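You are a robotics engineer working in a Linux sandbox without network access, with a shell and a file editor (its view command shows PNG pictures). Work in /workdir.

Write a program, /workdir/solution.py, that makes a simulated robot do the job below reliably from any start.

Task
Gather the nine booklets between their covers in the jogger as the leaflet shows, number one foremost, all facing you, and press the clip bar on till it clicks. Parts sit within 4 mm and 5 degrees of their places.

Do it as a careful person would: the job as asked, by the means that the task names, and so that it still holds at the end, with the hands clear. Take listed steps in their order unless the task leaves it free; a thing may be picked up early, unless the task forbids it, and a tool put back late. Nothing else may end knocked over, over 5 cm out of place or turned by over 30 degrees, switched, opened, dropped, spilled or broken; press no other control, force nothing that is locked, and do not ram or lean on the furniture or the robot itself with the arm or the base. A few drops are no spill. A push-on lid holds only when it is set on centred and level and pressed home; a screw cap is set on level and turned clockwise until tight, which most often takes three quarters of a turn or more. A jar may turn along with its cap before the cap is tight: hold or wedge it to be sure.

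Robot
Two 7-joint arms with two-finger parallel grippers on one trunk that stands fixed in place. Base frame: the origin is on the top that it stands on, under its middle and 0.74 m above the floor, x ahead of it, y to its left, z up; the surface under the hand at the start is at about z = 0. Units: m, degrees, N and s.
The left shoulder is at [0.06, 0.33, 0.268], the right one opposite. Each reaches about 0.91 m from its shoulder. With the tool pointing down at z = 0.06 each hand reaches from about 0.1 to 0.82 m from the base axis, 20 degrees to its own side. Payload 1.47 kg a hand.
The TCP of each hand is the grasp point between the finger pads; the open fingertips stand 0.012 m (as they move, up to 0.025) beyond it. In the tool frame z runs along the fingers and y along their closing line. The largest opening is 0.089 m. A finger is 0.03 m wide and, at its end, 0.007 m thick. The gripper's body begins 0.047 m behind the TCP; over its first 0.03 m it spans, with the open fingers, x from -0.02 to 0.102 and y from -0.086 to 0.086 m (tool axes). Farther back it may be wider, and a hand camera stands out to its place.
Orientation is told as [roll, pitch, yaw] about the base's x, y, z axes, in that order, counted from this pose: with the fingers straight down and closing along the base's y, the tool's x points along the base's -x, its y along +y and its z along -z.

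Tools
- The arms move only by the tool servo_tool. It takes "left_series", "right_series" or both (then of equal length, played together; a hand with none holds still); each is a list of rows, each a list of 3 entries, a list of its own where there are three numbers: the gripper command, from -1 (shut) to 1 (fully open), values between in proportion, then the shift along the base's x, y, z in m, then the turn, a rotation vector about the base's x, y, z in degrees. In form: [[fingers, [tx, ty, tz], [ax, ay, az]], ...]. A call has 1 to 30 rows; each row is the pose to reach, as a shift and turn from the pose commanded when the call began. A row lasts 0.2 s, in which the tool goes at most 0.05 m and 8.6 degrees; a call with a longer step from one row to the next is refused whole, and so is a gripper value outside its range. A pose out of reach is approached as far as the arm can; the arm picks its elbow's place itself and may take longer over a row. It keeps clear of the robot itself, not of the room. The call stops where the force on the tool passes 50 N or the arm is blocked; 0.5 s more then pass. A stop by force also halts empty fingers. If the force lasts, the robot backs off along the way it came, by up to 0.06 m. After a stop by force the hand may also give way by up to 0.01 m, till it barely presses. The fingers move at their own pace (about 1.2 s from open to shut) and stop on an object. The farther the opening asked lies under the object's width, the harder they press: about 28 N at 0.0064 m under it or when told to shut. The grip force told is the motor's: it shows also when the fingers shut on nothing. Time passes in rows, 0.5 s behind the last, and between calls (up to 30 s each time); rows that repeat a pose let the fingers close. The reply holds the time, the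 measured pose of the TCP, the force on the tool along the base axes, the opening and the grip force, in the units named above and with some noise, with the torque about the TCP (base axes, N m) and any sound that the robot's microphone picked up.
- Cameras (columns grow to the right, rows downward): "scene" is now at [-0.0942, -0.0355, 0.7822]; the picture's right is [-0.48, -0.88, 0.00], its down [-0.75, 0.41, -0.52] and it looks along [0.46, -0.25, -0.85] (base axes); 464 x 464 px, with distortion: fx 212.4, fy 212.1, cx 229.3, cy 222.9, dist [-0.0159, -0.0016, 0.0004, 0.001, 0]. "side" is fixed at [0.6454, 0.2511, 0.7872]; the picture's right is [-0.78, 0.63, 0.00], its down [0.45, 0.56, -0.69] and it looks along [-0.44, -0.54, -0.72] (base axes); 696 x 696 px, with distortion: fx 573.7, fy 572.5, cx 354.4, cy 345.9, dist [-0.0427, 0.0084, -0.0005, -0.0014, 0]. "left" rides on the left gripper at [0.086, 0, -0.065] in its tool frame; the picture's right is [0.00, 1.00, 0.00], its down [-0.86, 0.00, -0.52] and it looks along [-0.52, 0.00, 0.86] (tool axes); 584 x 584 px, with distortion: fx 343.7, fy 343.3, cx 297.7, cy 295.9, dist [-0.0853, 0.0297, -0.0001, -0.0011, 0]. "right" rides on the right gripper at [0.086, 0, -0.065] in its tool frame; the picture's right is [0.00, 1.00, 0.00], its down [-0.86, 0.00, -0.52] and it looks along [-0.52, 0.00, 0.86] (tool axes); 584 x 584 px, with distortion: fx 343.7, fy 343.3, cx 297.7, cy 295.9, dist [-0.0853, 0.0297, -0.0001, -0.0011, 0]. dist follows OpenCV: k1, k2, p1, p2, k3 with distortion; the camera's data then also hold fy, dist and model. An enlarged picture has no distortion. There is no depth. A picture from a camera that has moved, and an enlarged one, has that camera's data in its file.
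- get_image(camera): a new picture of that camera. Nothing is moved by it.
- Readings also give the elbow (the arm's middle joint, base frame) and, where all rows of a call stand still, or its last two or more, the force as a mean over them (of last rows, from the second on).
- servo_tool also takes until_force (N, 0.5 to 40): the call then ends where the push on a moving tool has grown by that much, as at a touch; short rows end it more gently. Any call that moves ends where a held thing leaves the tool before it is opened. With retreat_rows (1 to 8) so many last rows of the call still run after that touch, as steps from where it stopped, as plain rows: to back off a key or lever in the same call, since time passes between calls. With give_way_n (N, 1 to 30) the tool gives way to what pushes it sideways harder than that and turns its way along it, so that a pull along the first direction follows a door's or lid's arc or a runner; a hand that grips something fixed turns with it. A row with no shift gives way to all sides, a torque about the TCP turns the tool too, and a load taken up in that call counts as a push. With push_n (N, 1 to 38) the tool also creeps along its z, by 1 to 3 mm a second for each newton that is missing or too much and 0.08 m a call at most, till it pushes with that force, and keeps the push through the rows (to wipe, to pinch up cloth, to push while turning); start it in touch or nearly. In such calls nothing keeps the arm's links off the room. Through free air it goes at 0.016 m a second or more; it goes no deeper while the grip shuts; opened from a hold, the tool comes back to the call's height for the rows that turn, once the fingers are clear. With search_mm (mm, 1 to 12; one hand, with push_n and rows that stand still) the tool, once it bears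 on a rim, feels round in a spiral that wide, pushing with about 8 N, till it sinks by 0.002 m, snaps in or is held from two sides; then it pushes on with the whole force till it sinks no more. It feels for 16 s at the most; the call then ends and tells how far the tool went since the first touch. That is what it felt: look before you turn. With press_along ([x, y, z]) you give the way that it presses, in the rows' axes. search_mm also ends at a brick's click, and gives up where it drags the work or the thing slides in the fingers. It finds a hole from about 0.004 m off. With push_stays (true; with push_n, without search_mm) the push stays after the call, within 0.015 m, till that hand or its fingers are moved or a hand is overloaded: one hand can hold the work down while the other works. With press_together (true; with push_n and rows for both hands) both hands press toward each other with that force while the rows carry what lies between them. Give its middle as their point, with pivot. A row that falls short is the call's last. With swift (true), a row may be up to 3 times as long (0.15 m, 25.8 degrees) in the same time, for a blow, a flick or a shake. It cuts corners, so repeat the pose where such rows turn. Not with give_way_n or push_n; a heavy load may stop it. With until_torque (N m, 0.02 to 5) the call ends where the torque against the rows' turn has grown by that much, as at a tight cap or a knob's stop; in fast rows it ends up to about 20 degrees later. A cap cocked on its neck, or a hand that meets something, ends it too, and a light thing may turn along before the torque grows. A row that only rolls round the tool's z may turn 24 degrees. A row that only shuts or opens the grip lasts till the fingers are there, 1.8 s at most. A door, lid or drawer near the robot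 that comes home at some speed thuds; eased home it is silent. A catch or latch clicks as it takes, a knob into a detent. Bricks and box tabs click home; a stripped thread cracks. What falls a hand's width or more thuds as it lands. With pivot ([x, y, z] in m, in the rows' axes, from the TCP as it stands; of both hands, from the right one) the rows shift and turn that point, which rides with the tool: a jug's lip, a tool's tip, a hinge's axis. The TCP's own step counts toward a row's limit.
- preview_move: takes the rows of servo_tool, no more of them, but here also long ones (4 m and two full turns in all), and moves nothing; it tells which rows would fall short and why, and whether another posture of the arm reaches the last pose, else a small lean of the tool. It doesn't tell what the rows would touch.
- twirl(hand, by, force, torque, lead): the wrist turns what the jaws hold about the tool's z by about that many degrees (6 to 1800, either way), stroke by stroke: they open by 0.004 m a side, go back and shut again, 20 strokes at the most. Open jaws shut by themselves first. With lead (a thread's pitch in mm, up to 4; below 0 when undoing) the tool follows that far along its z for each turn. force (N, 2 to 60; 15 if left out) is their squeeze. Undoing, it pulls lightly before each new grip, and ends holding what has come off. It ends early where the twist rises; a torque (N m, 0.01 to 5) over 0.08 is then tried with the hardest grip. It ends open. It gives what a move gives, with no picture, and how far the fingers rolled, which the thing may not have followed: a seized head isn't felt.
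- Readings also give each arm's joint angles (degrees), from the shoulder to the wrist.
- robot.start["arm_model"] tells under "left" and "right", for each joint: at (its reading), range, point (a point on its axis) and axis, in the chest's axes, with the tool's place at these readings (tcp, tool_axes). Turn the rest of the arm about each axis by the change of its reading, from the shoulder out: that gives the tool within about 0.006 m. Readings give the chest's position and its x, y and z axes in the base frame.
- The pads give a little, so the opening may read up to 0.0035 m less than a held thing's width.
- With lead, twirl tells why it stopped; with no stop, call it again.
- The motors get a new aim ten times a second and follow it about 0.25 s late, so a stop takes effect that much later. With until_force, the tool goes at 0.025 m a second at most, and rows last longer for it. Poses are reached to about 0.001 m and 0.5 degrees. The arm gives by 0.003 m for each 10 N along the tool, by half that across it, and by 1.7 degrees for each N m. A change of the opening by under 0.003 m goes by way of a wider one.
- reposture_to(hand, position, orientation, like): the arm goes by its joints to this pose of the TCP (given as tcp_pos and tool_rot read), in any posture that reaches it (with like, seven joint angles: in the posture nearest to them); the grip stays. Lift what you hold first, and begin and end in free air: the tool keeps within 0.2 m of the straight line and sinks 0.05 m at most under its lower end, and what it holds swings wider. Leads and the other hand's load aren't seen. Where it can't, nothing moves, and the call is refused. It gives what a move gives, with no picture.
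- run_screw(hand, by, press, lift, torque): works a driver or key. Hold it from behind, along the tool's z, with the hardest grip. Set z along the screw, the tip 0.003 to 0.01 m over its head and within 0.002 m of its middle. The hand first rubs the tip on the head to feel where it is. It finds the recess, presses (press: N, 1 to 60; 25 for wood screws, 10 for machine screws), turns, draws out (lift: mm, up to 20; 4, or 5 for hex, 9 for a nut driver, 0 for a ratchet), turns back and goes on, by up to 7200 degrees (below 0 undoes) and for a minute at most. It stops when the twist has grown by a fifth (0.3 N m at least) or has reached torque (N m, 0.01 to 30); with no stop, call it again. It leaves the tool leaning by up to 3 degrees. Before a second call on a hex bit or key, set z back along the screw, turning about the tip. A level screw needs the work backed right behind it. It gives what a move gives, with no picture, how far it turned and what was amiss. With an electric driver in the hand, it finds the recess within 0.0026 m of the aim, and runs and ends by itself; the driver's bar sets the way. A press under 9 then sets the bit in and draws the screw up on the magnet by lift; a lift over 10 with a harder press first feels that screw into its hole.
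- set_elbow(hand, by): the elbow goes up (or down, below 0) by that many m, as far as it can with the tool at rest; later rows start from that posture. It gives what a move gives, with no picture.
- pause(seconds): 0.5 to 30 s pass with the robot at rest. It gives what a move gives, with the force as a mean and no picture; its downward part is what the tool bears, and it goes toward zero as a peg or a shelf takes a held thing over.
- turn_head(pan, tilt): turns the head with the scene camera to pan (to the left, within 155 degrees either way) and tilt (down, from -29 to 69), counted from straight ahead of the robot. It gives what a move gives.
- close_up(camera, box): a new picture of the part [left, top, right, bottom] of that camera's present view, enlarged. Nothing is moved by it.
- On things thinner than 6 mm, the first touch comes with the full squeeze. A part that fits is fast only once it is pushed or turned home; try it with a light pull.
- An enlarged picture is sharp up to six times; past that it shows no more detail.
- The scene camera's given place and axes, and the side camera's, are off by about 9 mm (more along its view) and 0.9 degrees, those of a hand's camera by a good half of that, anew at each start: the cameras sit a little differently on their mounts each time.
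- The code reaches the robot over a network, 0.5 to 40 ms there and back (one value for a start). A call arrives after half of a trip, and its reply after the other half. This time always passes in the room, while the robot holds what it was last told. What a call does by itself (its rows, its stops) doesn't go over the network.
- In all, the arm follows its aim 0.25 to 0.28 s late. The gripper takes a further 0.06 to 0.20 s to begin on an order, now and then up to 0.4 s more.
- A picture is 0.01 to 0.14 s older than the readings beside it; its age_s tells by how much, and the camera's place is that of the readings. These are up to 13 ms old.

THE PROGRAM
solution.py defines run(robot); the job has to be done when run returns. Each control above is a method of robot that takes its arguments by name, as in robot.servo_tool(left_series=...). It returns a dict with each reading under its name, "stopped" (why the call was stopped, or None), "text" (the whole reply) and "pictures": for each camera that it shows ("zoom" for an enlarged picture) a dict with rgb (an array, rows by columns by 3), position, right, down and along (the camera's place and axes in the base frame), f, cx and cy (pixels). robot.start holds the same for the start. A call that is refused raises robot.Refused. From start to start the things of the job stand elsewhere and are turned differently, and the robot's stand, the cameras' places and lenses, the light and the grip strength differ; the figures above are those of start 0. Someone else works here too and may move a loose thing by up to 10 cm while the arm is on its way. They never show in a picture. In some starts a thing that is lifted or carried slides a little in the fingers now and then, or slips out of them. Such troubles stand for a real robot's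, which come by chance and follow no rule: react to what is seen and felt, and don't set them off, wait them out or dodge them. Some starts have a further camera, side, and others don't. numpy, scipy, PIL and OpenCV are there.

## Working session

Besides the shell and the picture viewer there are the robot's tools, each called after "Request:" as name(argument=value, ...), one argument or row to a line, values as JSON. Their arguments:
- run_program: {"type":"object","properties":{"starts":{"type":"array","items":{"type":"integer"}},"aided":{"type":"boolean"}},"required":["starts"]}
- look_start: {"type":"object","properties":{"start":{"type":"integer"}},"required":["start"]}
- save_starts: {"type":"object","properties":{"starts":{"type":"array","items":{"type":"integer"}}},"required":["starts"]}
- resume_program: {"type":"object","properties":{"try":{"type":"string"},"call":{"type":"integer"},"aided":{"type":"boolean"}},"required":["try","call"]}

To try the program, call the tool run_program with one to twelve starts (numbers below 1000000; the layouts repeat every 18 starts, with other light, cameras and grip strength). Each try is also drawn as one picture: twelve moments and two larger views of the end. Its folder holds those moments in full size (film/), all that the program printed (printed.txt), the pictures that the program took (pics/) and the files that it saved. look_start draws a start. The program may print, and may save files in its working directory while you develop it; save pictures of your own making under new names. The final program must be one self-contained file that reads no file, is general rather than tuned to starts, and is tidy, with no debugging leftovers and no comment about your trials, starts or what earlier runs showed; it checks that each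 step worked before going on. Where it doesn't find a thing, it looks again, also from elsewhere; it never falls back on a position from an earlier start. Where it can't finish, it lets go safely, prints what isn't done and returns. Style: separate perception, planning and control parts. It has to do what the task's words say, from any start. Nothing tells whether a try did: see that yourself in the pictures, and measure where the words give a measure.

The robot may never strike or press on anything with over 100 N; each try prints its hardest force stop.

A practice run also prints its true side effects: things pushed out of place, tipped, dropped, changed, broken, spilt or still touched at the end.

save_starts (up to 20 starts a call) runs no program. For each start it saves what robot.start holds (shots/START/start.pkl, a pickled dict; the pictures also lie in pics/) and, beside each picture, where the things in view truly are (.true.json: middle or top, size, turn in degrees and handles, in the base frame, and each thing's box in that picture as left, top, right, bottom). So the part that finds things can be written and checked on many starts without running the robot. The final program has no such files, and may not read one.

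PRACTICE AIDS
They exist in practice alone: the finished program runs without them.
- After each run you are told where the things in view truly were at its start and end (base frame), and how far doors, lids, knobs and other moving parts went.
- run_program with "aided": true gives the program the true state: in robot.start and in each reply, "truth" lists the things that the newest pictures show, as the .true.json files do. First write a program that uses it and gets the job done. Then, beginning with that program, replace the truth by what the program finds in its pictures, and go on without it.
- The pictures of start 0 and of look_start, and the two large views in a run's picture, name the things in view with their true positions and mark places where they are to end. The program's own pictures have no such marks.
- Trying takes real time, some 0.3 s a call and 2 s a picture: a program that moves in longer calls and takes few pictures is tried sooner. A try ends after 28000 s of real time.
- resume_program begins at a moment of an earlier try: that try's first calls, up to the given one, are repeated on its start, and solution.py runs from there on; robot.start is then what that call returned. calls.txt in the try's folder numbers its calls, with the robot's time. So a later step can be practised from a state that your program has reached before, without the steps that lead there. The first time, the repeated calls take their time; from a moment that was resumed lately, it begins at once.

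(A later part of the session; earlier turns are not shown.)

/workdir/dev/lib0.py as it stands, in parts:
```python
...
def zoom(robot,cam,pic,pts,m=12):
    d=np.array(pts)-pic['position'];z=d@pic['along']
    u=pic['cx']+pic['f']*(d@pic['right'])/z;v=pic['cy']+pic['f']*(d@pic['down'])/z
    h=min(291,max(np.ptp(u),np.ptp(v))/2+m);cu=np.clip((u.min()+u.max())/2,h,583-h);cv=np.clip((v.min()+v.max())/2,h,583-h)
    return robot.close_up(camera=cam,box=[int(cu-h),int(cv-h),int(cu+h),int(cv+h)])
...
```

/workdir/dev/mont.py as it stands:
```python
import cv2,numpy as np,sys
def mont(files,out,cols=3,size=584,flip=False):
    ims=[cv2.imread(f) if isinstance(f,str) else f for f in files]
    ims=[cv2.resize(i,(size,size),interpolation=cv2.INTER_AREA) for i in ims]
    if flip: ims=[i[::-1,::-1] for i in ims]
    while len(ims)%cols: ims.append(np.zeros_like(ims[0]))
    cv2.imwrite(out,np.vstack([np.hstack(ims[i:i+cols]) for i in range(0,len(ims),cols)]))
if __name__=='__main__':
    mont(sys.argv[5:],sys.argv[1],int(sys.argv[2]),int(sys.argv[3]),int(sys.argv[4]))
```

View /workdir/v/a.png

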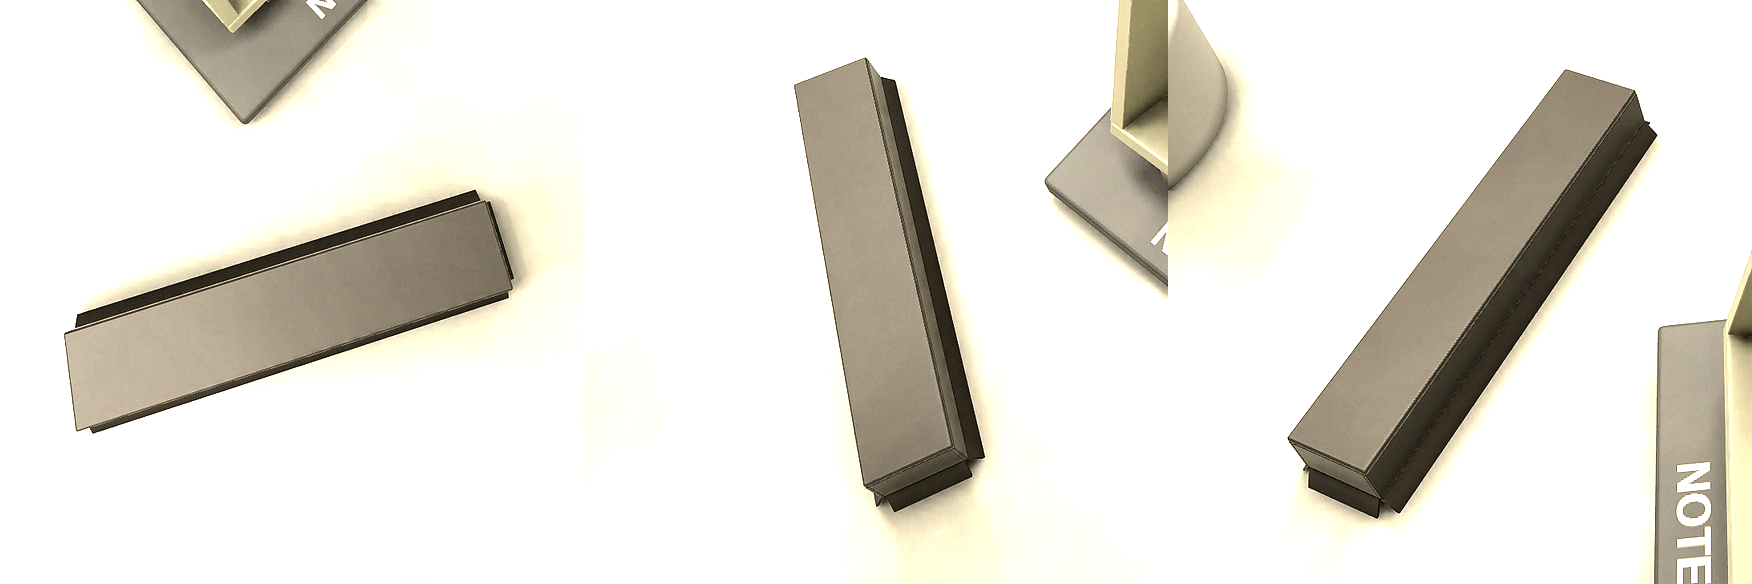

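```bash
cd /workdir; mkdir -p src; cat > src/10_geometry.py <<'E'
# --------------------------------------------------------------------------------------
# Geometry: poses are 4 x 4 matrices, solids are hexahedra given by their eight corners
# --------------------------------------------------------------------------------------

CORNER_BITS = np.array([[i & 1, i >> 1 & 1, i >> 2 & 1] for i in range(8)])
EDGES = np.array([(i, i | b) for b in (1, 2, 4) for i in range(8) if not i & b])
FACES = np.array([(0, 2, 6, 4), (1, 3, 7, 5), (0, 1, 5, 4), (2, 3, 7, 6), (0, 1, 3, 2), (4, 5, 7, 6)])


def unit(v):
    return v / (np.linalg.norm(v, axis=-1, keepdims=True) + 1e-12)


def wrap(angle, period=360.0):
    return (angle + period / 2) % period - period / 2


def shift(x=0.0, y=0.0, z=0.0):
    pose = np.eye(4)
    pose[:3, 3] = x, y, z
    return pose


def turn(x=0.0, y=0.0, z=0.0):
    """The pose turned by a rotation vector in degrees."""
    pose = np.eye(4)
    pose[:3, :3] = cv2.Rodrigues(np.radians(np.array([x, y, z], float)))[0]
    return pose


def rotation_vector(matrix):
    return Rotation.from_matrix(matrix[:3, :3]).as_rotvec(degrees=True)


def on_table(place):
    """The pose of a thing standing at (x, y, yaw)."""
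    return shift(place[0], place[1]) @ turn(z=place[2])


def moved(pose, points):
    return np.asarray(points, float) @ pose[:3, :3].T + pose[:3, 3]


def box(xs, ys, zs):
    return np.array([xs, ys, zs], float)[np.arange(3), CORNER_BITS]


def tapered(lower, upper):
    """A solid between two level rectangles, each given as (xs, ys, z)."""
    return np.vstack([box(xs, ys, (z, z))[:4] for xs, ys, z in (lower, upper)])


def mirrored(solid, axis):
    return solid * (1 - 2 * np.eye(3)[axis])


def face_planes(solids):
    quads = solids[:, FACES]
    normals = unit(np.cross(quads[:, :, 2] - quads[:, :, 0], quads[:, :, 3] - quads[:, :, 1]))
    middles = quads.mean(2)
    normals *= np.sign(((middles - solids.mean(1, keepdims=True)) * normals).sum(-1, keepdims=True))
    return normals, (normals * middles).sum(-1)


def hidden(points, eye, solids):
    """Which of the points are screened from the eye by one of the solids."""
    normals, offsets = face_planes(solids)
    here = np.einsum("nk,sfk->nsf", points, normals) - offsets + 1e-4
    rate = (normals @ eye - offsets + 1e-4) - here
    crossing = -here / np.where(np.abs(rate) < 1e-12, 1e-12, rate)
    enter = np.where(rate < 0, crossing, 0.0).max(-1)
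    leave = np.where(rate >= 0, crossing, 1.0).min(-1)
    return (np.maximum(enter, 0) < np.minimum(leave, 1)).any(-1)


def clearance(points, solids):
    """A lower bound of the distance between the points and the solids, negative inside."""
    normals, offsets = face_planes(solids)
    return (np.einsum("nk,sfk->nsf", points, normals) - offsets).max(-1).min()


E
cat > src/30_view.py <<'E'
# --------------------------------------------------------------------------------------
# Perception: cameras and the fitting of shapes to the edges in their pictures
# --------------------------------------------------------------------------------------

class View:
    """A picture with its camera. `mount` corrects the camera's given pose (m and degrees)."""

    def __init__(self, picture, mount, screens=()):
        self.image = np.asarray(picture["rgb"], np.float32)
        self.smooth = cv2.GaussianBlur(self.image, (0, 0), 0.8)
        self.size = np.array(self.image.shape[1::-1])
        self.given = np.eye(4)
        axes = np.array([picture["right"], picture["down"], picture["along"]], float).T
        self.given[:3, :3] = Rotation.from_matrix(axes).as_matrix()
        self.given[:3, 3] = picture["position"]
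        self.focal = np.array([picture["f"], picture.get("fy", picture["f"])])
        self.centre = np.array([picture["cx"], picture["cy"]])
        self.dist = np.array(picture.get("dist", np.zeros(5)), float)
        self.mount = mount
        self.screens = np.reshape(screens, (-1, 8, 3))

    def pose(self, mount=None):
        mount = self.mount if mount is None else mount
        return self.given @ shift(*mount[:3]) @ turn(*mount[3:])

    @property
    def eye(self):
        return self.pose()[:3, 3]

    def project(self, points, mount=None):
        pose = self.pose(mount)
        local = (points - pose[:3, 3]) @ pose[:3, :3]
        depth = np.maximum(local[..., 2], 1e-3)
        x, y = np.clip(local[..., 0] / depth, -3, 3), np.clip(local[..., 1] / depth, -3, 3)
        k1, k2, p1, p2, k3 = self.dist
        r2 = np.minimum(x * x + y * y, 3.0)
        radial = 1 + r2 * (k1 + r2 * (k2 + r2 * k3))
        bent = np.stack([x * radial + 2 * p1 * x * y + p2 * (r2 + 2 * x * x),
                         y * radial + 2 * p2 * x * y + p1 * (r2 + 2 * y * y)], -1)
        return bent * self.focal + self.centre

    def sees(self, points, solids=(), border=3):
        pixels = self.project(points)
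        seen = ((pixels > border) & (pixels < self.size - 1 - border)).all(-1)
        solids = np.concatenate([np.reshape(solids, (-1, 8, 3)), self.screens])
        if len(solids) and seen.any():
            seen[seen] = ~hidden(points[seen], self.eye, solids)
        return seen

    def sample(self, pixels, image=None):
        """The colours at an array of pixels with two leading axes."""
        pixels = pixels.astype(np.float32)
        return cv2.remap(self.smooth if image is None else image, pixels[..., 0], pixels[..., 1],
                         cv2.INTER_LINEAR, borderMode=cv2.BORDER_REPLICATE)


class EdgeMatches:
    """Points on the visible edges of some solids, each paired with the picture's edge near it."""

    SPACING = 5.0
    MIN_CONTRAST = 0.022

    def __init__(self, view, solids, others, reach):
        self.view = view
        ends = view.project(solids[:, EDGES].reshape(-1, 2, 3))
        counts = np.minimum(np.linalg.norm(ends[:, 1] - ends[:, 0], axis=1) / self.SPACING, 50).round().astype(int)
        self.edge = np.repeat(np.arange(len(counts)), counts)
        self.part = np.concatenate([(np.arange(n) + 0.5) / max(n, 1) for n in counts])
        seen = view.sees(self.points(solids), np.concatenate([solids, others]))
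        self.edge, self.part = self.edge[seen], self.part[seen]
        pixels = view.project(self.points(solids))
        tangent = unit(view.project(self.points(solids, 0.01)) - pixels)
        self.normal = tangent[:, ::-1] * (1, -1)
        offset, self.found = self._search(pixels, tangent, reach) if len(pixels) else (np.zeros(0), np.zeros(0, bool))
        self.target = pixels + offset[:, None] * self.normal

    def _search(self, pixels, tangent, reach):
        steps = np.arange(-reach - 1, reach + 1.01, 0.5)
        line = pixels[:, None] + steps[:, None] * self.normal[:, None]
        profile = np.mean([self.view.sample(line + t * tangent[:, None]) for t in (-2, 0, 2)], 0)
        slope = np.linalg.norm(profile[:, 2:] - profile[:, :-2], axis=-1)
        slope /= np.linalg.norm(profile, axis=-1).mean(1, keepdims=True) + 20
        before, middle, after = slope[:, :-2], slope[:, 1:-1], slope[:, 2:]
        peak = (middle >= before) & (middle > after) & (middle > self.MIN_CONTRAST)
        merit = peak * np.sqrt(np.minimum(middle, 0.12)) * np.exp(-(steps[2:-2] / reach) ** 2)
        best = (np.arange(len(pixels)), merit.argmax(1))
        bend = np.minimum(before[best] - 2 * middle[best] + after[best], -1e-9)
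        fraction = np.clip(0.5 * (before[best] - after[best]) / bend, -0.5, 0.5)
        return steps[2:-2][best[1]] + 0.5 * fraction, peak[best]

    def points(self, solids, ahead=0.0):
        ends = solids[:, EDGES].reshape(-1, 2, 3)[self.edge]
        return ends[:, 0] + (self.part + ahead)[:, None] * (ends[:, 1] - ends[:, 0])

    def errors(self, solids, mount=None):
        return ((self.view.project(self.points(solids), mount) - self.target) * self.normal).sum(1)


@dataclass
class Fit:
    values: np.ndarray
    support: float
    count: int


def fit_edges(views, build, guess, spread, others=(), reaches=(10, 6, 4, 2.5, 2), calibrate=False):
    """Adjust the values of the solids `build(values)` till their edges lie on those in the views.

    `spread` tells how far each value may plausibly be off. With `calibrate`, the mount that
    the views share is adjusted too. The fit's support is the share of edge points confirmed.
    """
    others = np.reshape(others, (-1, 8, 3))
    n = len(guess)
    mount = views[0].mount
    prior = np.r_[guess, np.zeros(6)] if calibrate else np.array(guess, float)
    scale = np.r_[spread, MOUNT_SPREAD] if calibrate else np.array(spread, float)
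    values = np.r_[guess, mount] if calibrate else prior.copy()

    def errors(matches, at):
        solids = build(at[:n])
        return np.concatenate([m.errors(solids, at[n:] if calibrate else None) for m in matches])

    for reach in reaches:
        matches = [EdgeMatches(view, build(values[:n]), others, reach) for view in views]
        found = np.concatenate([m.found for m in matches])
        if found.sum() < 8:
            return Fit(values[:n], 0.0, len(found))
        error = errors(matches, values)
        slopes = np.stack([(errors(matches, values + step) - error) / 1e-3 for step in np.diag(scale * 1e-3)], 1)
        change = np.zeros(len(values))
        for width in np.array([0.6, 0.4, 0.3, 0.25, 0.25]) * reach:
            weighted = slopes.T * (found / (1 + ((error + slopes @ change) / width) ** 2) ** 2 / (2 * reach))
            change = -np.linalg.solve(weighted @ slopes + np.eye(len(values)),
                                      weighted @ error + (values - prior) / scale)
        values = values + change * scale
        if calibrate:
            mount[:] = values[n:]
    confirmed = found & (np.abs(errors(matches, values)) < 1.2)
    return Fit(values[:n], float(confirmed.mean()), len(found))


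E
cat > dev/dv.py <<'E'
import glob,json,pickle,cv2,numpy as np,os,sys,time
from dataclasses import dataclass
from scipy.spatial.transform import Rotation
np.set_printoptions(precision=4,suppress=True,linewidth=170)
MOUNT_SPREAD=np.array([.005,.005,.007,.5,.5,.5])
for f in sorted(glob.glob('/workdir/src/*.py')): exec(compile(open(f).read(),f,'exec'))
from mont import mont
def loadpic(f):
    p=json.load(open(f[:-4]+'.json'));p['rgb']=cv2.imread(f)[...,::-1].copy();return p
def overlay(view,solids,others=(),k=2,gain=1.5,reach=2):
    im=cv2.resize(np.clip(view.image[...,::-1]*gain,0,255).astype(np.uint8),None,fx=k,fy=k,interpolation=cv2.INTER_CUBIC)
    m=EdgeMatches(view,solids,np.reshape(others,(-1,8,3)),reach)
    ok=m.found&(abs(m.errors(solids))<1.2)
    for p,o in zip(view.project(m.points(solids)),ok):
        cv2.circle(im,tuple(int(v) for v in np.round(((p+.5)*k-.5)*16)),20,(0,255,0) if o else (0,0,255),-1,cv2.LINE_AA,4)
    for s in view.screens:
        for a,b in EDGES:
            q=view.project(np.linspace(s[a],s[b],10))
            cv2.polylines(im,[np.round((q+.5)*k-.5).astype(np.int32)],False,(255,128,0),1)
    return im
def truth(start):
    T={}
    for f in glob.glob(f'/workdir/shots/{start%18}/pics/*.true.json'):
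        for t in json.load(open(f))['things']: T[t['name']]=t
    return T
E
cat > /tmp/t.py <<'E'
import sys;sys.path.insert(0,'dev')
from dv import *
mount=np.array([0.0004,-0.0009,0.0045,-.32,-.03,.62])
V=[View(pickle.load(open(f'runs/004_start8/z{k:02d}.pkl','rb'))['pictures']['zoom'],mount) for k in range(13)]
names='x y yaw bx by bz lean oy oz pw pl pt sd st sw wi0 wi1 wo0 wo1 wh wf wb wlo sx0 sx1 sy1 sz'.split()
g=[.35,-.097,-69,.1,.081,.01,20,-.006,.021,.0755,.148,.004,.052,.004,.078,.0755,.081,.0785,.082,.075,-.052,.002,-.004,.058,.063,.072,.115]
def build(v):
    d=dict(zip(names,v));globals().update({'_'+k:x for k,x in d.items()})
    T=shift(0,_oy,_oz)@turn(x=-_lean)
    wing=tapered(((_wi0,_wo0),(_wf,_wb),0),((_wi1,_wo1),(_wf,_wb),_wh))
    tray=[box((-_pw,_pw),(0,_pt),(0,_pl)),box((-_sw,_sw),(-_sd,_pt),(-_st,0)),wing,mirrored(wing,0)]
    top=moved(T,[0,_pt,_sz]);
    strut=tapered(((_sx0,_sx1),(_oy,_sy1),_bz),((_sx0,_sx1),(top[1]-.001,top[1]),top[2]))
    return moved(on_table(v),np.array([box((-_bx,_bx),(-_by,_by),(0,_bz)),*moved(T,tray),strut,mirrored(strut,0)]))
sp=[.003]*len(g);sp[2]=2;sp[6]=1
f=fit_edges(V[:9],build,g,sp,reaches=(6,4,4,3,3,2,2,2),calibrate=True)
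print({n:round(float(x),4) for n,x in zip(names,f.values)},f.support,f.count,mount)
mont([overlay(V[k],build(f.values)) for k in (1,2,3,4)],'v/a.png',2,900,True)
nb='x y yaw l w h hl l1 w1 ll lw'.split()
def bar(v):
    x,y,yaw,l,w,h,hl,l1,w1,ll,lw=v
    return moved(on_table(v),np.array([box((-l,l),(-w,w),(hl,h)),tapered(((-ll,ll),(-w1,w1),0),((-ll,ll),(-w,w),hl)),tapered(((-l1,l1),(-lw,lw),0),((-l,l),(-lw,lw),hl))]))
f=fit_edges(V[10:]+[V[k] for k in (2,3,4,5,6)],bar,[.177,-.028,-98,.0765,.015,.022,.007,.0795,.018,.075,.013],[.002,.002,1]+[.002]*8,others=build(f.values),reaches=(6,4,4,3,3,2,2,2))
print({n:round(float(x),4) for n,x in zip(nb,f.values)},f.support,f.count)
E
python3 /tmp/t.py
```

```text
{'x': 0.3508, 'y': -0.0966, 'yaw': -69.0374, 'bx': 0.0999, 'by': 0.0806, 'bz': 0.0113, 'lean': 19.8419, 'oy': -0.0084, 'oz': 0.0212, 'pw': 0.0756, 'pl': 0.1498, 'pt': 0.0046, 'sd': 0.0506, 'st': 0.005, 'sw': 0.078, 'wi0': 0.0759, 'wi1': 0.0816, 'wo0': 0.0813, 'wo1': 0.0816, 'wh': 0.0744, 'wf': -0.0505, 'wb': 0.0044, 'wlo': -0.004, 'sx0': 0.0574, 'sx1': 0.0632, 'sy1': 0.0714, 'sz': 0.1197} 0.8622441356641267 6693 [-0.0007 -0.0005  0.0058 -0.2946  0.0546  0.3221]
{'x': 0.178, 'y': -0.0265, 'yaw': -98.0176, 'l': 0.0758, 'w': 0.0142, 'h': 0.0215, 'hl': 0.0064, 'l1': 0.081, 'w1': 0.0178, 'll': 0.0757, 'lw': 0.0127} 0.8548580567772891 2501
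```

View /workdir/v/a.png

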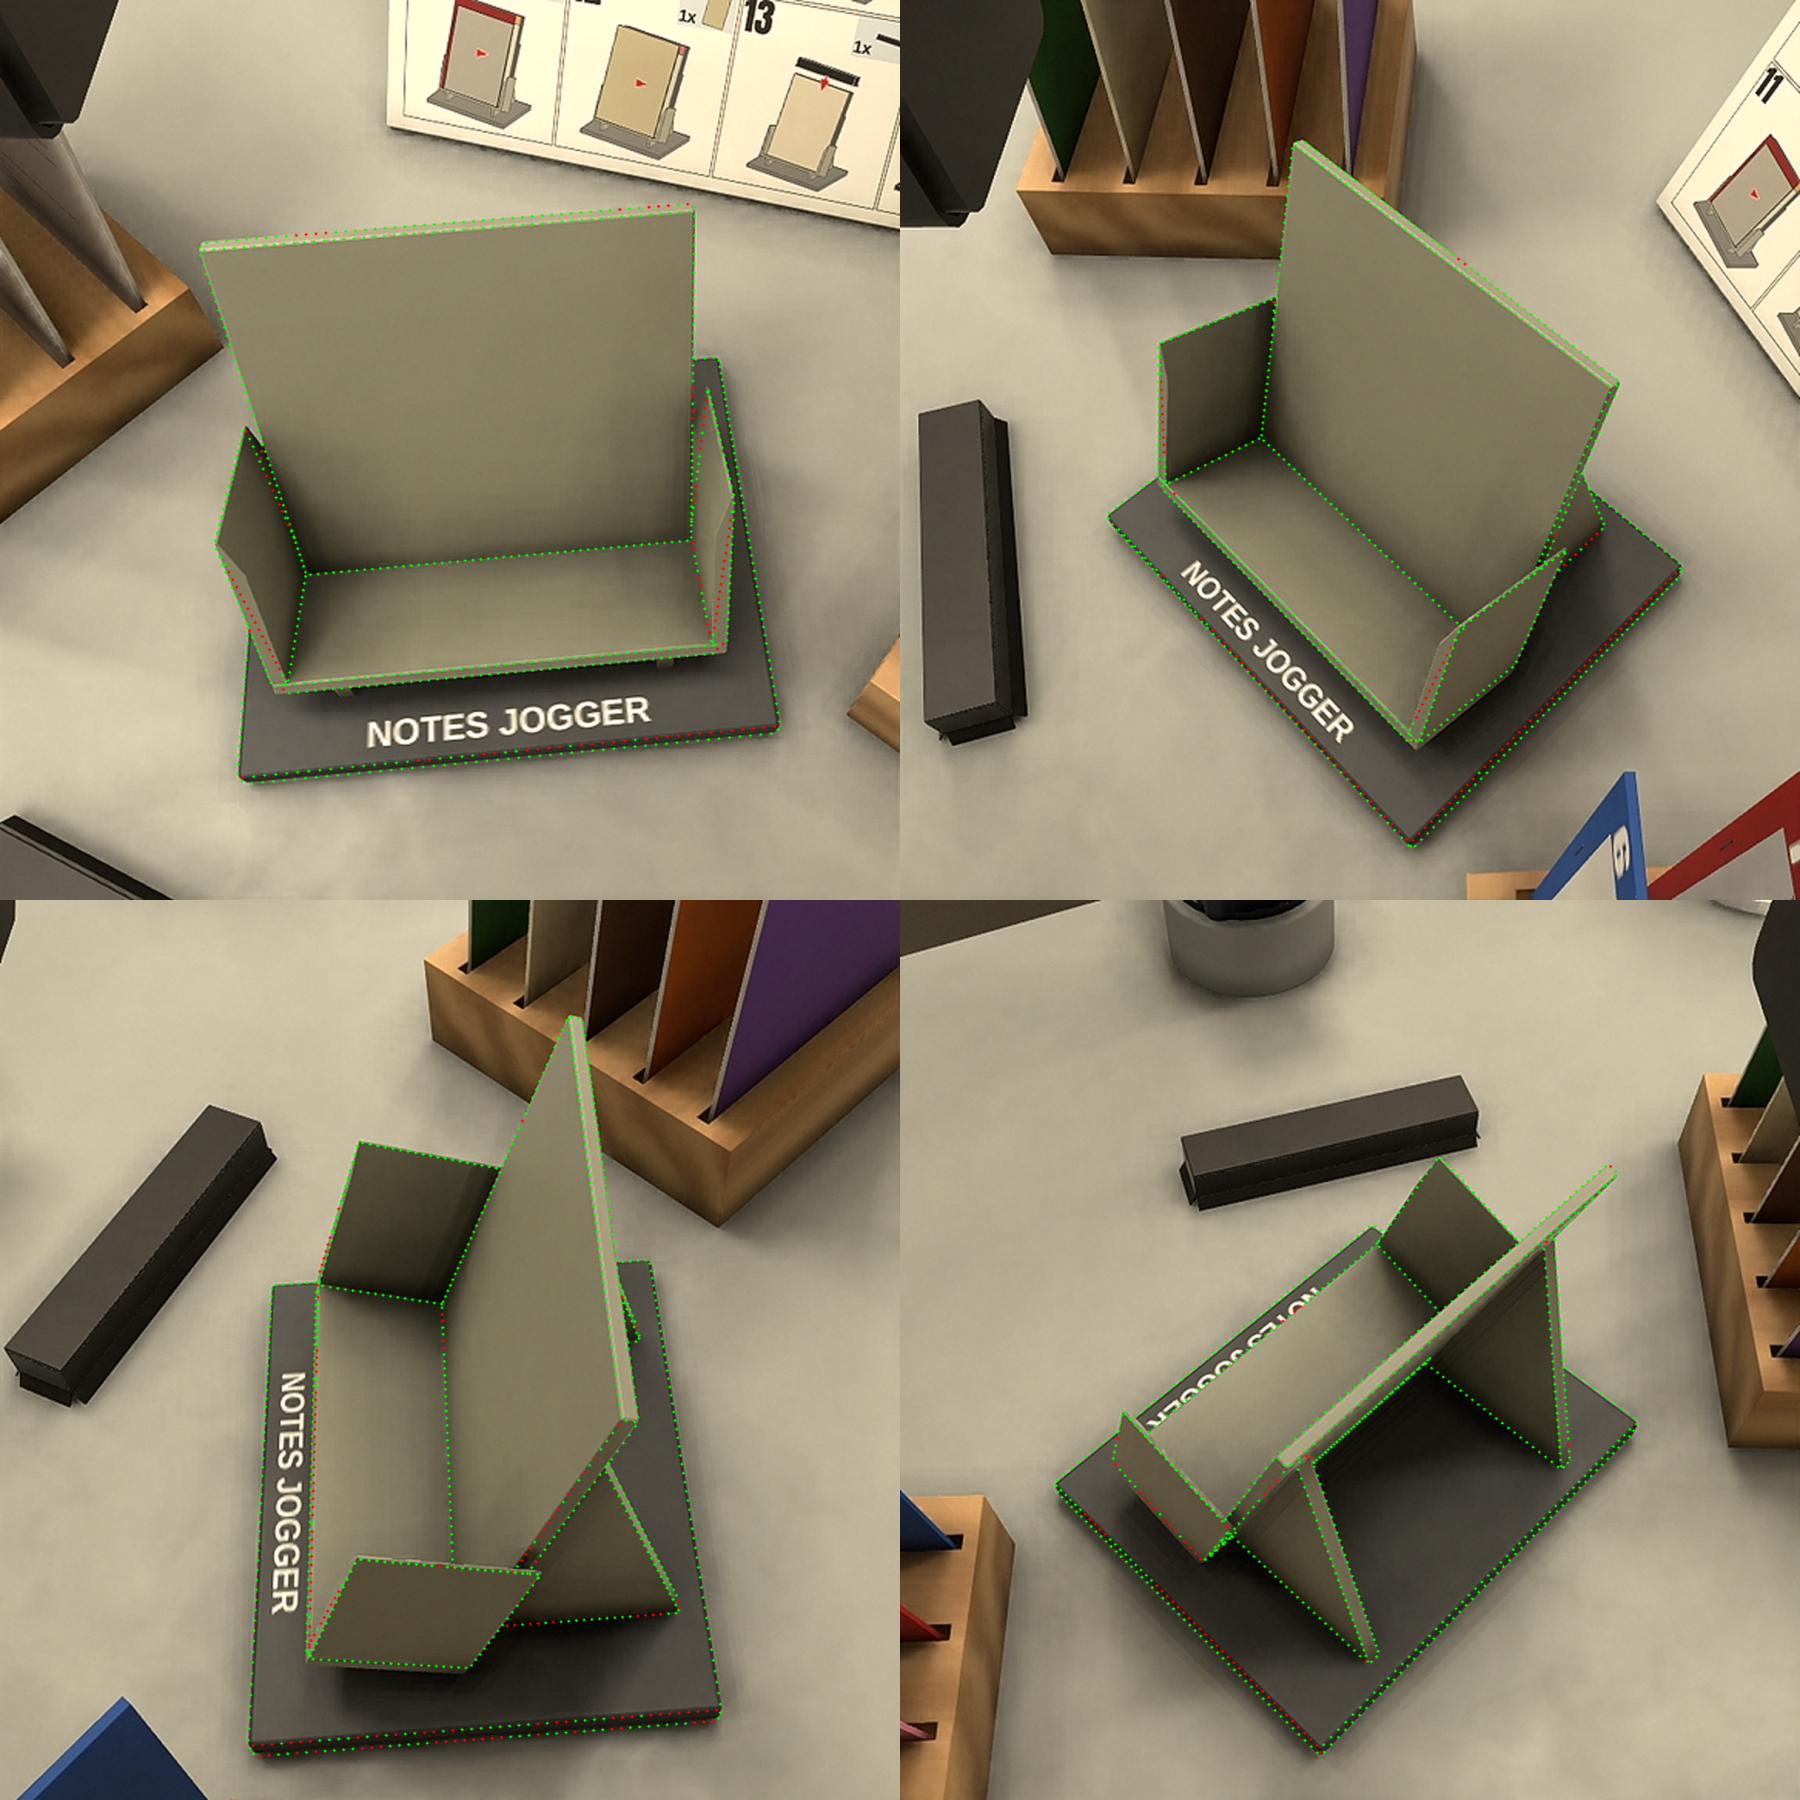

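```bash
cd /workdir; cat > /tmp/t.py <<'E'
import sys;sys.path.insert(0,'dev')
from dv import *
mount=np.array([-0.0007,-0.0005,0.0058,-0.2946,0.0546,0.3221])
V=[View(pickle.load(open(f'runs/004_start8/z{k:02d}.pkl','rb'))['pictures']['zoom'],mount) for k in range(13)]
F=[View(pickle.load(open(f'runs/004_start8/v{k:02d}.pkl','rb'))['pictures']['right'],mount) for k in range(13)]
D=dict(x=.3508,y=-.0966,yaw=-69,z=0,bx=.1,by=.081,bz=.012,lean=20,oy=-.0084,oz=.0212,pw=.0755,pl=.15,pt=.005,sd=.05,st=.005,sw=.0805,wi1=.0815,wm=.055,wh=.075,sx0=.057,sx1=.063,sy1=.0714,sz=.12)
def build(v):
    d=dict(zip(D,v));globals().update({'_'+k:x for k,x in d.items()})
    T=shift(0,_oy,_oz)@turn(x=-_lean)
    wing=box((_pw,_sw),(-_sd,_pt),(0,_wm))
    lip=tapered(((_pw,_sw),(-_sd,_pt),_wm),((_wi1-.0003,_wi1+.0003),(-_sd,_pt),_wh))
    tray=[box((-_pw,_pw),(0,_pt),(0,_pl)),box((-_sw,_sw),(-_sd,_pt),(-_st,0)),wing,mirrored(wing,0),lip,mirrored(lip,0)]
    top=moved(T,[0,_pt,_sz]);
    strut=tapered(((_sx0,_sx1),(_oy,_sy1),_bz),((_sx0,_sx1),(top[1]-.001,top[1]),top[2]))
    return moved(shift(z=_z)@on_table(v),np.array([box((-_bx,_bx),(-_by,_by),(0,_bz)),*moved(T,tray),strut,mirrored(strut,0)]))
sp=[.002]*len(D);sp[2]=2;sp[7]=1;sp[3]=1e-5
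f=fit_edges(V[:9],build,list(D.values()),sp,reaches=(4,4,3,3,2,2,2),calibrate=True)
print({n:round(float(x),4) for n,x in zip(D,f.values)},f.support,f.count,mount)
J=build(f.values);fv=f.values.copy()
for k in range(9):
    g=fit_edges([V[k]],lambda v:build(np.r_[v,fv[4:]]),fv[:4],[.003,.003,2,.003],reaches=(3,2,2));print(k,(g.values-fv[:4])*[1e3,1e3,1,1e3],g.support)
for n,x,y,yaw,ks in((5,.367,.175,-116,(0,2,3,4,6,7)),(6,.396,-.362,-112,(0,1,6,7,8))):
    S=dict(x=x,y=y,yaw=yaw,w=.083,l=.002+.018*n,h=.048,pitch=.036,y0=-.0015,z0=.008,lean=5,t=.0024,sw=.074,sh=.21,x0=0)
    def st(v):
        d=dict(zip(S,v));globals().update({'_'+k:x for k,x in d.items()})
        return moved(on_table(v),np.array([box((-_w,_w),(-_l,_l),(0,_h))]+[moved(shift(_x0,_y0+_pitch*(i-(n-1)/2),_z0)@turn(x=-_lean),box((-_sw,_sw),(-_t/2,_t/2),(0,_sh))) for i in range(n)]))
    sp=[.001]*len(S);sp[2]=1;sp[9]=1;sp[8]=1e-5
    g=fit_edges([F[k] for k in ks],st,list(S.values()),sp,others=J,reaches=(4,3,3,2,2,2))
    print({n:round(float(x),4) for n,x in zip(S,g.values)},g.support,g.count)
    if n==5: ims=[overlay(F[k],st(g.values),J) for k in (0,2)]
mont(ims,'v/a.png',2,900,True)
E
python3 /tmp/t.py
```

```text
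{'x': 0.3508, 'y': -0.0966, 'yaw': -69.0183, 'z': 0.0, 'bx': 0.1, 'by': 0.0807, 'bz': 0.011, 'lean': 19.8726, 'oy': -0.0085, 'oz': 0.021, 'pw': 0.0757, 'pl': 0.1498, 'pt': 0.0046, 'sd': 0.0506, 'st': 0.0052, 'sw': 0.0816, 'wi1': 0.0814, 'wm': 0.0558, 'wh': 0.0747, 'sx0': 0.0574, 'sx1': 0.0633, 'sy1': 0.0714, 'sz': 0.1199} 0.818902930895402 7438 [-0.0008 -0.0008  0.0055 -0.3185  0.0744  0.2879]
0 [ 0.0237  0.1173  0.0963 -0.4904] 0.8455882352941176
1 [ 0.1109 -0.0924 -0.0537 -0.1612] 0.868766404199475
2 [-0.0987  0.0555 -0.0108 -0.0025] 0.8093567251461988
3 [-0.1619  0.3922 -0.0071  0.0588] 0.8064516129032258
4 [-0.173   0.0764 -0.0725 -0.6353] 0.8328173374613003
5 [-0.1013  0.0605 -0.0008 -0.1251] 0.8772522522522522
6 [ 0.5656  0.0715  0.0333 -0.7255] 0.825065274151436
7 [ 0.1585 -0.2857  0.0252 -0.1851] 0.8746397694524496
8 [-0.0418  0.1191 -0.0167  0.1909] 0.8667439165701043
{'x': 0.3688, 'y': 0.1757, 'yaw': -116.605, 'w': 0.083, 'l': 0.0925, 'h': 0.0476, 'pitch': 0.0361, 'y0': -0.002, 'z0': 0.008, 'lean': 5.1576, 't': 0.0028, 'sw': 0.0738, 'sh': 0.2091, 'x0': -0.0012} 0.8467862481315396 2676
{'x': 0.3956, 'y': -0.362, 'yaw': -112.3584, 'w': 0.0831, 'l': 0.1109, 'h': 0.0477, 'pitch': 0.0364, 'y0': -0.0008, 'z0': 0.008, 'lean': 5.3138, 't': 0.0023, 'sw': 0.0742, 'sh': 0.2087, 'x0': 0.0006} 0.821964956195244 3196
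```

View /workdir/v/a.png

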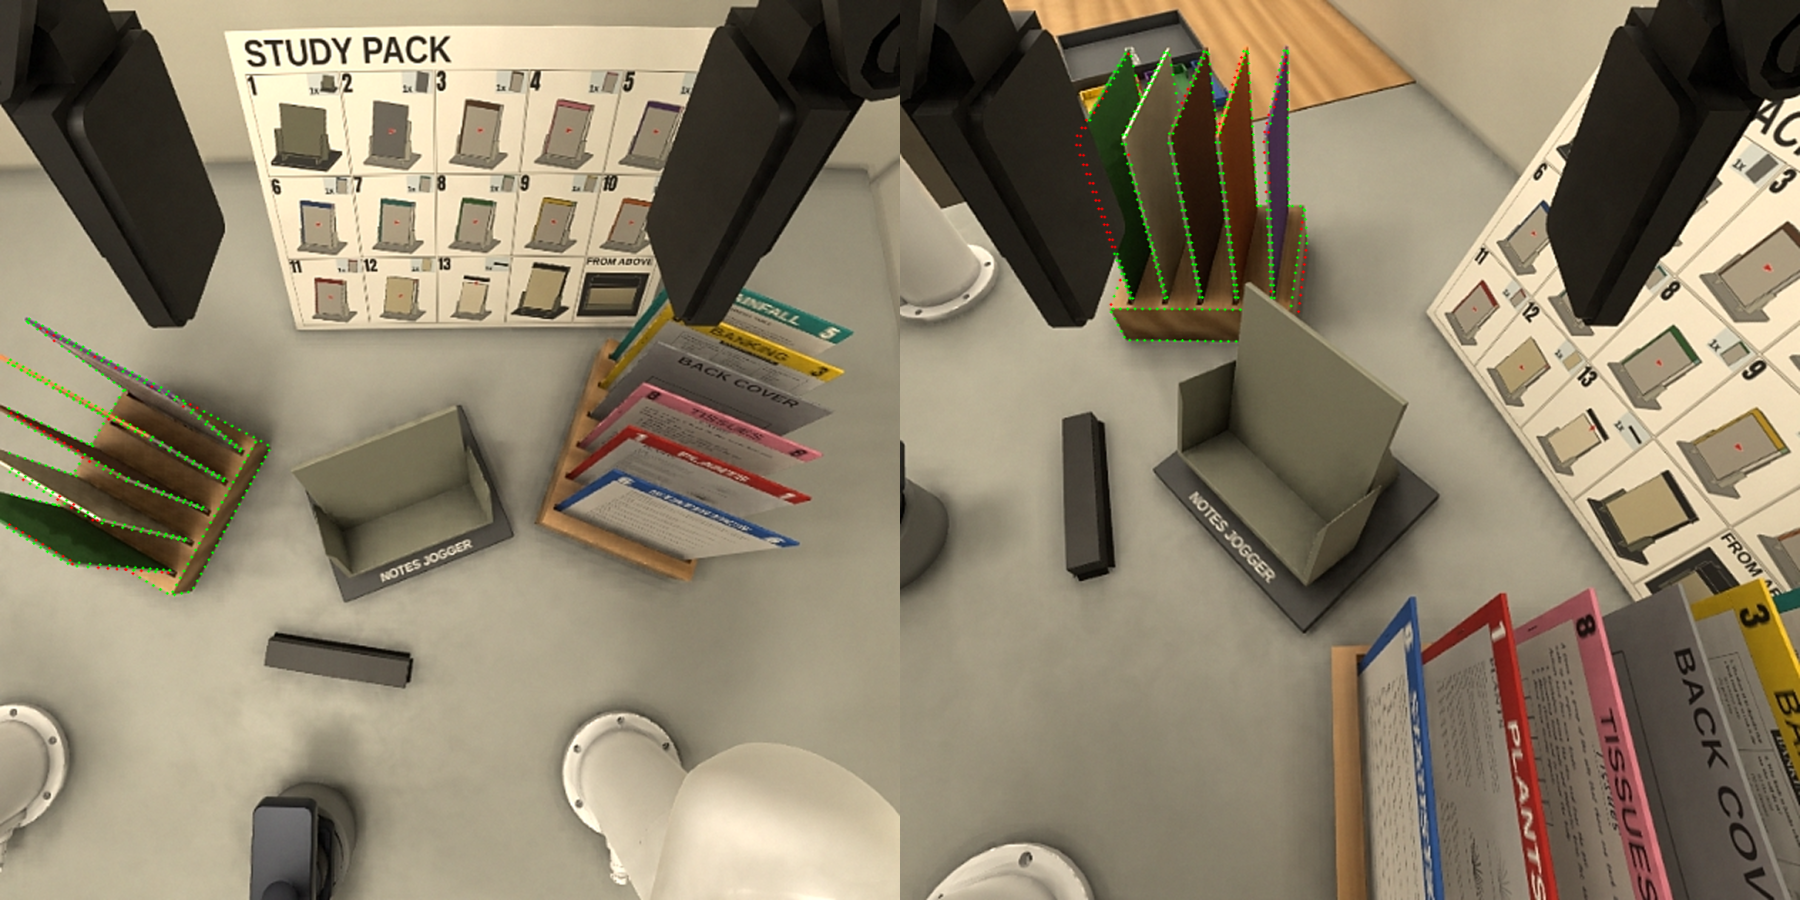

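```bash
cd /workdir; cat > /tmp/t2.py <<'E'
import sys,re;sys.path.insert(0,'dev')
from dv import *
R0=np.diag([-1.,1,-1])
def fk(m,q):
    T=np.eye(4)
    for a,p,ax,qq in zip(m['at'],m['point'],m['axis'],q):
        T=T@shift(*p)@turn(*(unit(np.array(ax))*(qq-a)))@shift(*-np.array(p))
    M=np.eye(4);M[:3,:3]=np.array(m['tool_axes']).T;M[:3,3]=m['tcp']
    return shift(z=.268)@T@M
for i in range(0,18,2):
    s=pickle.load(open(f'shots/{i}/start.pkl','rb'))
    print(i,*[(Rotation.from_euler('xyz',s[h+'_tool_rot'],degrees=True).as_matrix()@R0).T@(s['pictures'][h]['position']-s[h+'_tcp_pos']) for h in('left','right')], s['arm_model']['left']['axis'][0],s['arm_model']['right']['axis'][0])
s=pickle.load(open(f'shots/8/start.pkl','rb'))
L=[l for l in open('runs/004_start8/printed.txt') if l.startswith('(')]
for k,l in enumerate(L):
    a=[eval(x) for x in re.findall(r'\[.*?\]',l)]
    p=pickle.load(open(f'runs/004_start8/v{k:02d}.pkl','rb'))['pictures']['right']
    R=Rotation.from_euler('xyz',a[1],degrees=True).as_matrix()@R0
    T=fk(s['arm_model']['right'],a[-1])
    print(R.T@(p['position']-a[0]),R.T@p['along'],R.T@p['right'],'fk',T[:3,3]-a[0],rotation_vector(T[:3,:3]@R.T))
E
python3 /tmp/t2.py
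```

```text
0 [ 0.0852 -0.0002 -0.0646] [ 0.0867  0.0005 -0.0642] [0.0, 0.0, -1.0] [0.0, 0.0, 1.0]
2 [ 0.0857  0.0008 -0.0644] [ 0.0871 -0.0005 -0.0644] [0.0, 0.0, -1.0] [0.0, 0.0, 1.0]
4 [ 0.0873  0.     -0.0647] [ 0.0856 -0.0003 -0.0642] [0.0, 0.0, -1.0] [0.0, 0.0, 1.0]
6 [ 0.0872  0.0006 -0.0644] [ 0.086  -0.0008 -0.064 ] [0.0, 0.0, -1.0] [0.0, 0.0, 1.0]
8 [ 0.0868 -0.0007 -0.0646] [ 0.0856  0.0005 -0.0642] [0.0, 0.0, -1.0] [0.0, 0.0, 1.0]
10 [ 0.0871 -0.0002 -0.0644] [ 0.0846  0.0002 -0.0626] [0.0, 0.0, -1.0] [0.0, 0.0, 1.0]
12 [ 0.0853  0.0007 -0.0643] [ 0.0873 -0.0004 -0.064 ] [0.0, 0.0, -1.0] [0.0, 0.0, 1.0]
14 [ 0.0872 -0.0004 -0.0643] [ 0.0855  0.     -0.0643] [0.0, 0.0, -1.0] [0.0, 0.0, 1.0]
16 [ 0.0853 -0.0009 -0.0645] [ 0.0866  0.0007 -0.0643] [0.0, 0.0, -1.0] [0.0, 0.0, 1.0]
[ 0.0854  0.0004 -0.0643] [-0.5176  0.0016  0.8556] [ 0.0023  1.     -0.0005] fk [-0.0002 -0.0004  0.0002] [ 0.0787 -0.0537 -0.0142]
[ 0.0855  0.0003 -0.0641] [-0.5179  0.0014  0.8553] [ 0.0015  1.     -0.0007] fk [-0.      0.0004  0.    ] [-0.0275  0.0302  0.0879]
[ 0.0858 -0.0008 -0.0638] [-0.5183  0.0014  0.8552] [ 0.0025  1.     -0.0001] fk [ 0.0001 -0.0002  0.0003] [-0.0126 -0.0611  0.0504]
[ 0.0861 -0.0007 -0.0642] [-0.5173  0.0008  0.8558] [0.0019 1.     0.0003] fk [-0.      0.0007  0.0001] [-0.0043 -0.0053  0.1506]
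[ 0.0871 -0.0004 -0.064 ] [-0.5169 -0.0007  0.856 ] [0.0013 1.     0.0015] fk [ 0.0002 -0.0006 -0.    ] [-0.0064  0.0007 -0.0302]
[ 0.0869 -0.0002 -0.064 ] [-0.5171 -0.0004  0.8559] [0.0016 1.     0.0014] fk [-0.0001  0.0001 -0.0001] [0.0623 0.0222 0.0991]
[ 0.0859 -0.0011 -0.0644] [-0.5173 -0.0011  0.8558] [0.0007 1.     0.0017] fk [ 0.0002 -0.0003  0.0001] [-0.0134  0.0085 -0.0769]
[ 0.0853  0.0001 -0.0643] [-0.5179  0.0005  0.8554] [0.0012 1.     0.0003] fk [ 0.0003 -0.0003 -0.0001] [-0.0755 -0.0564  0.0078]
[ 0.0858  0.0004 -0.0642] [-0.5167  0.0015  0.8562] [ 0.0006  0.9999 -0.0014] fk [-0.0002 -0.0002  0.0001] [ 0.0647  0.0728 -0.0699]
[ 0.0859  0.0005 -0.0642] [-0.5177  0.0017  0.8555] [ 0.001   1.     -0.0014] fk [-0.0002 -0.0001 -0.    ] [ 0.0158 -0.0145 -0.07  ]
[ 0.0858  0.0006 -0.064 ] [-0.5174  0.0007  0.8558] [ 0.0005  1.     -0.0006] fk [ 0.0001  0.0002 -0.0001] [ 0.0548  0.0173 -0.0026]
[ 0.0858 -0.0003 -0.064 ] [-0.5187  0.0011  0.855 ] [ 0.0012  0.9999 -0.0007] fk [-0.0001  0.0003  0.0001] [ 0.0095 -0.0551  0.0161]
[ 0.0862 -0.0008 -0.0641] [-0.5176 -0.0001  0.8556] [0.0004 1.0001 0.0002] fk [ 0.      0.0001 -0.0003] [ 0.0105 -0.0219 -0.0104]
```

```bash
cd /workdir; python3 - <<'E'
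s=open('/tmp/t.py').read()
ins='''
import re
R0=np.diag([-1.,1,-1])
L=[l for l in open('runs/004_start8/printed.txt') if l.startswith('(')]
C=np.array([[0,1,0],[-.856,0,-.517],[-.517,0,.856]]).T
for k,l in enumerate(L):
    a=[eval(x) for x in re.findall(r'\\[.*?\\]',l)]
    R=Rotation.from_euler('xyz',a[1],degrees=True).as_matrix()@R0
    for v in (V[k],F[k]):
        if sys.argv[1]=='b': R=v.given[:3,:3]@C.T
        v.given[:3,:3]=R@C; v.given[:3,3]=a[0]+R@[.086,0,-.065]
'''
s=s.replace("D=dict(x=.3508",ins+"D=dict(x=.3508")
open('/tmp/t3.py','w').write(s)
E
python3 /tmp/t3.py a; python3 /tmp/t3.py b
```

```text
{'x': 0.3498, 'y': -0.0974, 'yaw': -68.7687, 'z': 0.0, 'bx': 0.0999, 'by': 0.0806, 'bz': 0.0124, 'lean': 19.9505, 'oy': -0.0085, 'oz': 0.022, 'pw': 0.0755, 'pl': 0.1498, 'pt': 0.0047, 'sd': 0.0505, 'st': 0.0053, 'sw': 0.0815, 'wi1': 0.0813, 'wm': 0.0565, 'wh': 0.075, 'sx0': 0.0574, 'sx1': 0.0631, 'sy1': 0.0716, 'sz': 0.1206} 0.8395326977306298 7447 [-0.0021 -0.0006  0.0053 -0.2805  0.287  -0.003 ]
0 [ 0.0376 -0.0644  0.0214 -0.3061] 0.8426470588235294
1 [-0.0632 -0.5751 -0.0515  0.0627] 0.8610747051114024
2 [-0.0467 -0.048  -0.0328  0.1234] 0.8399532710280374
3 [ 0.2217  0.4873 -0.0106 -0.2856] 0.8053830227743272
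4 [-0.5925  0.1541 -0.0664 -0.6337] 0.8357438016528925
5 [ 0.14    0.076  -0.0351 -0.0149] 0.8892655367231639
6 [-0.0473 -0.0347  0.0046  0.2935] 0.8320413436692506
7 [-0.0637  0.0513  0.0013  0.2952] 0.8515850144092219
8 [-0.0191  0.068   0.0474  0.2304] 0.8478513356562137
{'x': 0.3669, 'y': 0.1757, 'yaw': -116.419, 'w': 0.0831, 'l': 0.0924, 'h': 0.048, 'pitch': 0.0361, 'y0': -0.0022, 'z0': 0.008, 'lean': 5.2937, 't': 0.0028, 'sw': 0.0739, 'sh': 0.2101, 'x0': -0.0006} 0.8487112439297722 2677
{'x': 0.3958, 'y': -0.3625, 'yaw': -112.0468, 'w': 0.083, 'l': 0.1104, 'h': 0.048, 'pitch': 0.0362, 'y0': -0.0009, 'z0': 0.008, 'lean': 5.2432, 't': 0.0024, 'sw': 0.0742, 'sh': 0.21, 'x0': 0.0006} 0.8143974960876369 3195
{'x': 0.3498, 'y': -0.0969, 'yaw': -68.6816, 'z': 0.0, 'bx': 0.1002, 'by': 0.0807, 'bz': 0.0121, 'lean': 19.9418, 'oy': -0.0085, 'oz': 0.0222, 'pw': 0.0758, 'pl': 0.1498, 'pt': 0.0047, 'sd': 0.0504, 'st': 0.0057, 'sw': 0.0818, 'wi1': 0.0816, 'wm': 0.0559, 'wh': 0.0745, 'sx0': 0.0576, 'sx1': 0.0634, 'sy1': 0.0715, 'sz': 0.1199} 0.8299866131191432 7470 [-0.0018 -0.0011  0.0044 -0.3361  0.2451 -0.0057]
0 [ 0.0292  0.0959  0.0869 -0.6188] 0.8472834067547724
1 [ 0.1321 -0.4653 -0.0704 -0.1937] 0.8633377135348226
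2 [-0.3025  0.0844 -0.034   0.209 ] 0.8387850467289719
3 [ 0.0415 -0.0246 -0.0142  0.1202] 0.7985462097611631
4 [-0.3397  0.1116 -0.043  -0.3815] 0.8376421923474664
5 [-0.0551  0.0175 -0.0102 -0.0861] 0.8970588235294118
6 [ 0.105  -0.1743 -0.0116  0.1237] 0.8097622027534418
7 [ 0.1134 -0.1817 -0.0261  0.0205] 0.861671469740634
8 [-0.0286  0.1383 -0.0084  0.2241] 0.8373983739837398
{'x': 0.3666, 'y': 0.1765, 'yaw': -116.3054, 'w': 0.0832, 'l': 0.0925, 'h': 0.0482, 'pitch': 0.0362, 'y0': -0.0023, 'z0': 0.008, 'lean': 5.1748, 't': 0.0029, 'sw': 0.074, 'sh': 0.2105, 'x0': -0.0007} 0.8444859813084112 2675
{'x': 0.396, 'y': -0.3624, 'yaw': -112.1174, 'w': 0.0831, 'l': 0.1106, 'h': 0.0482, 'pitch': 0.0363, 'y0': -0.0011, 'z0': 0.008, 'lean': 5.1018, 't': 0.0001, 'sw': 0.075, 'sh': 0.21, 'x0': 0.0003} 0.6807200378967314 4222
```

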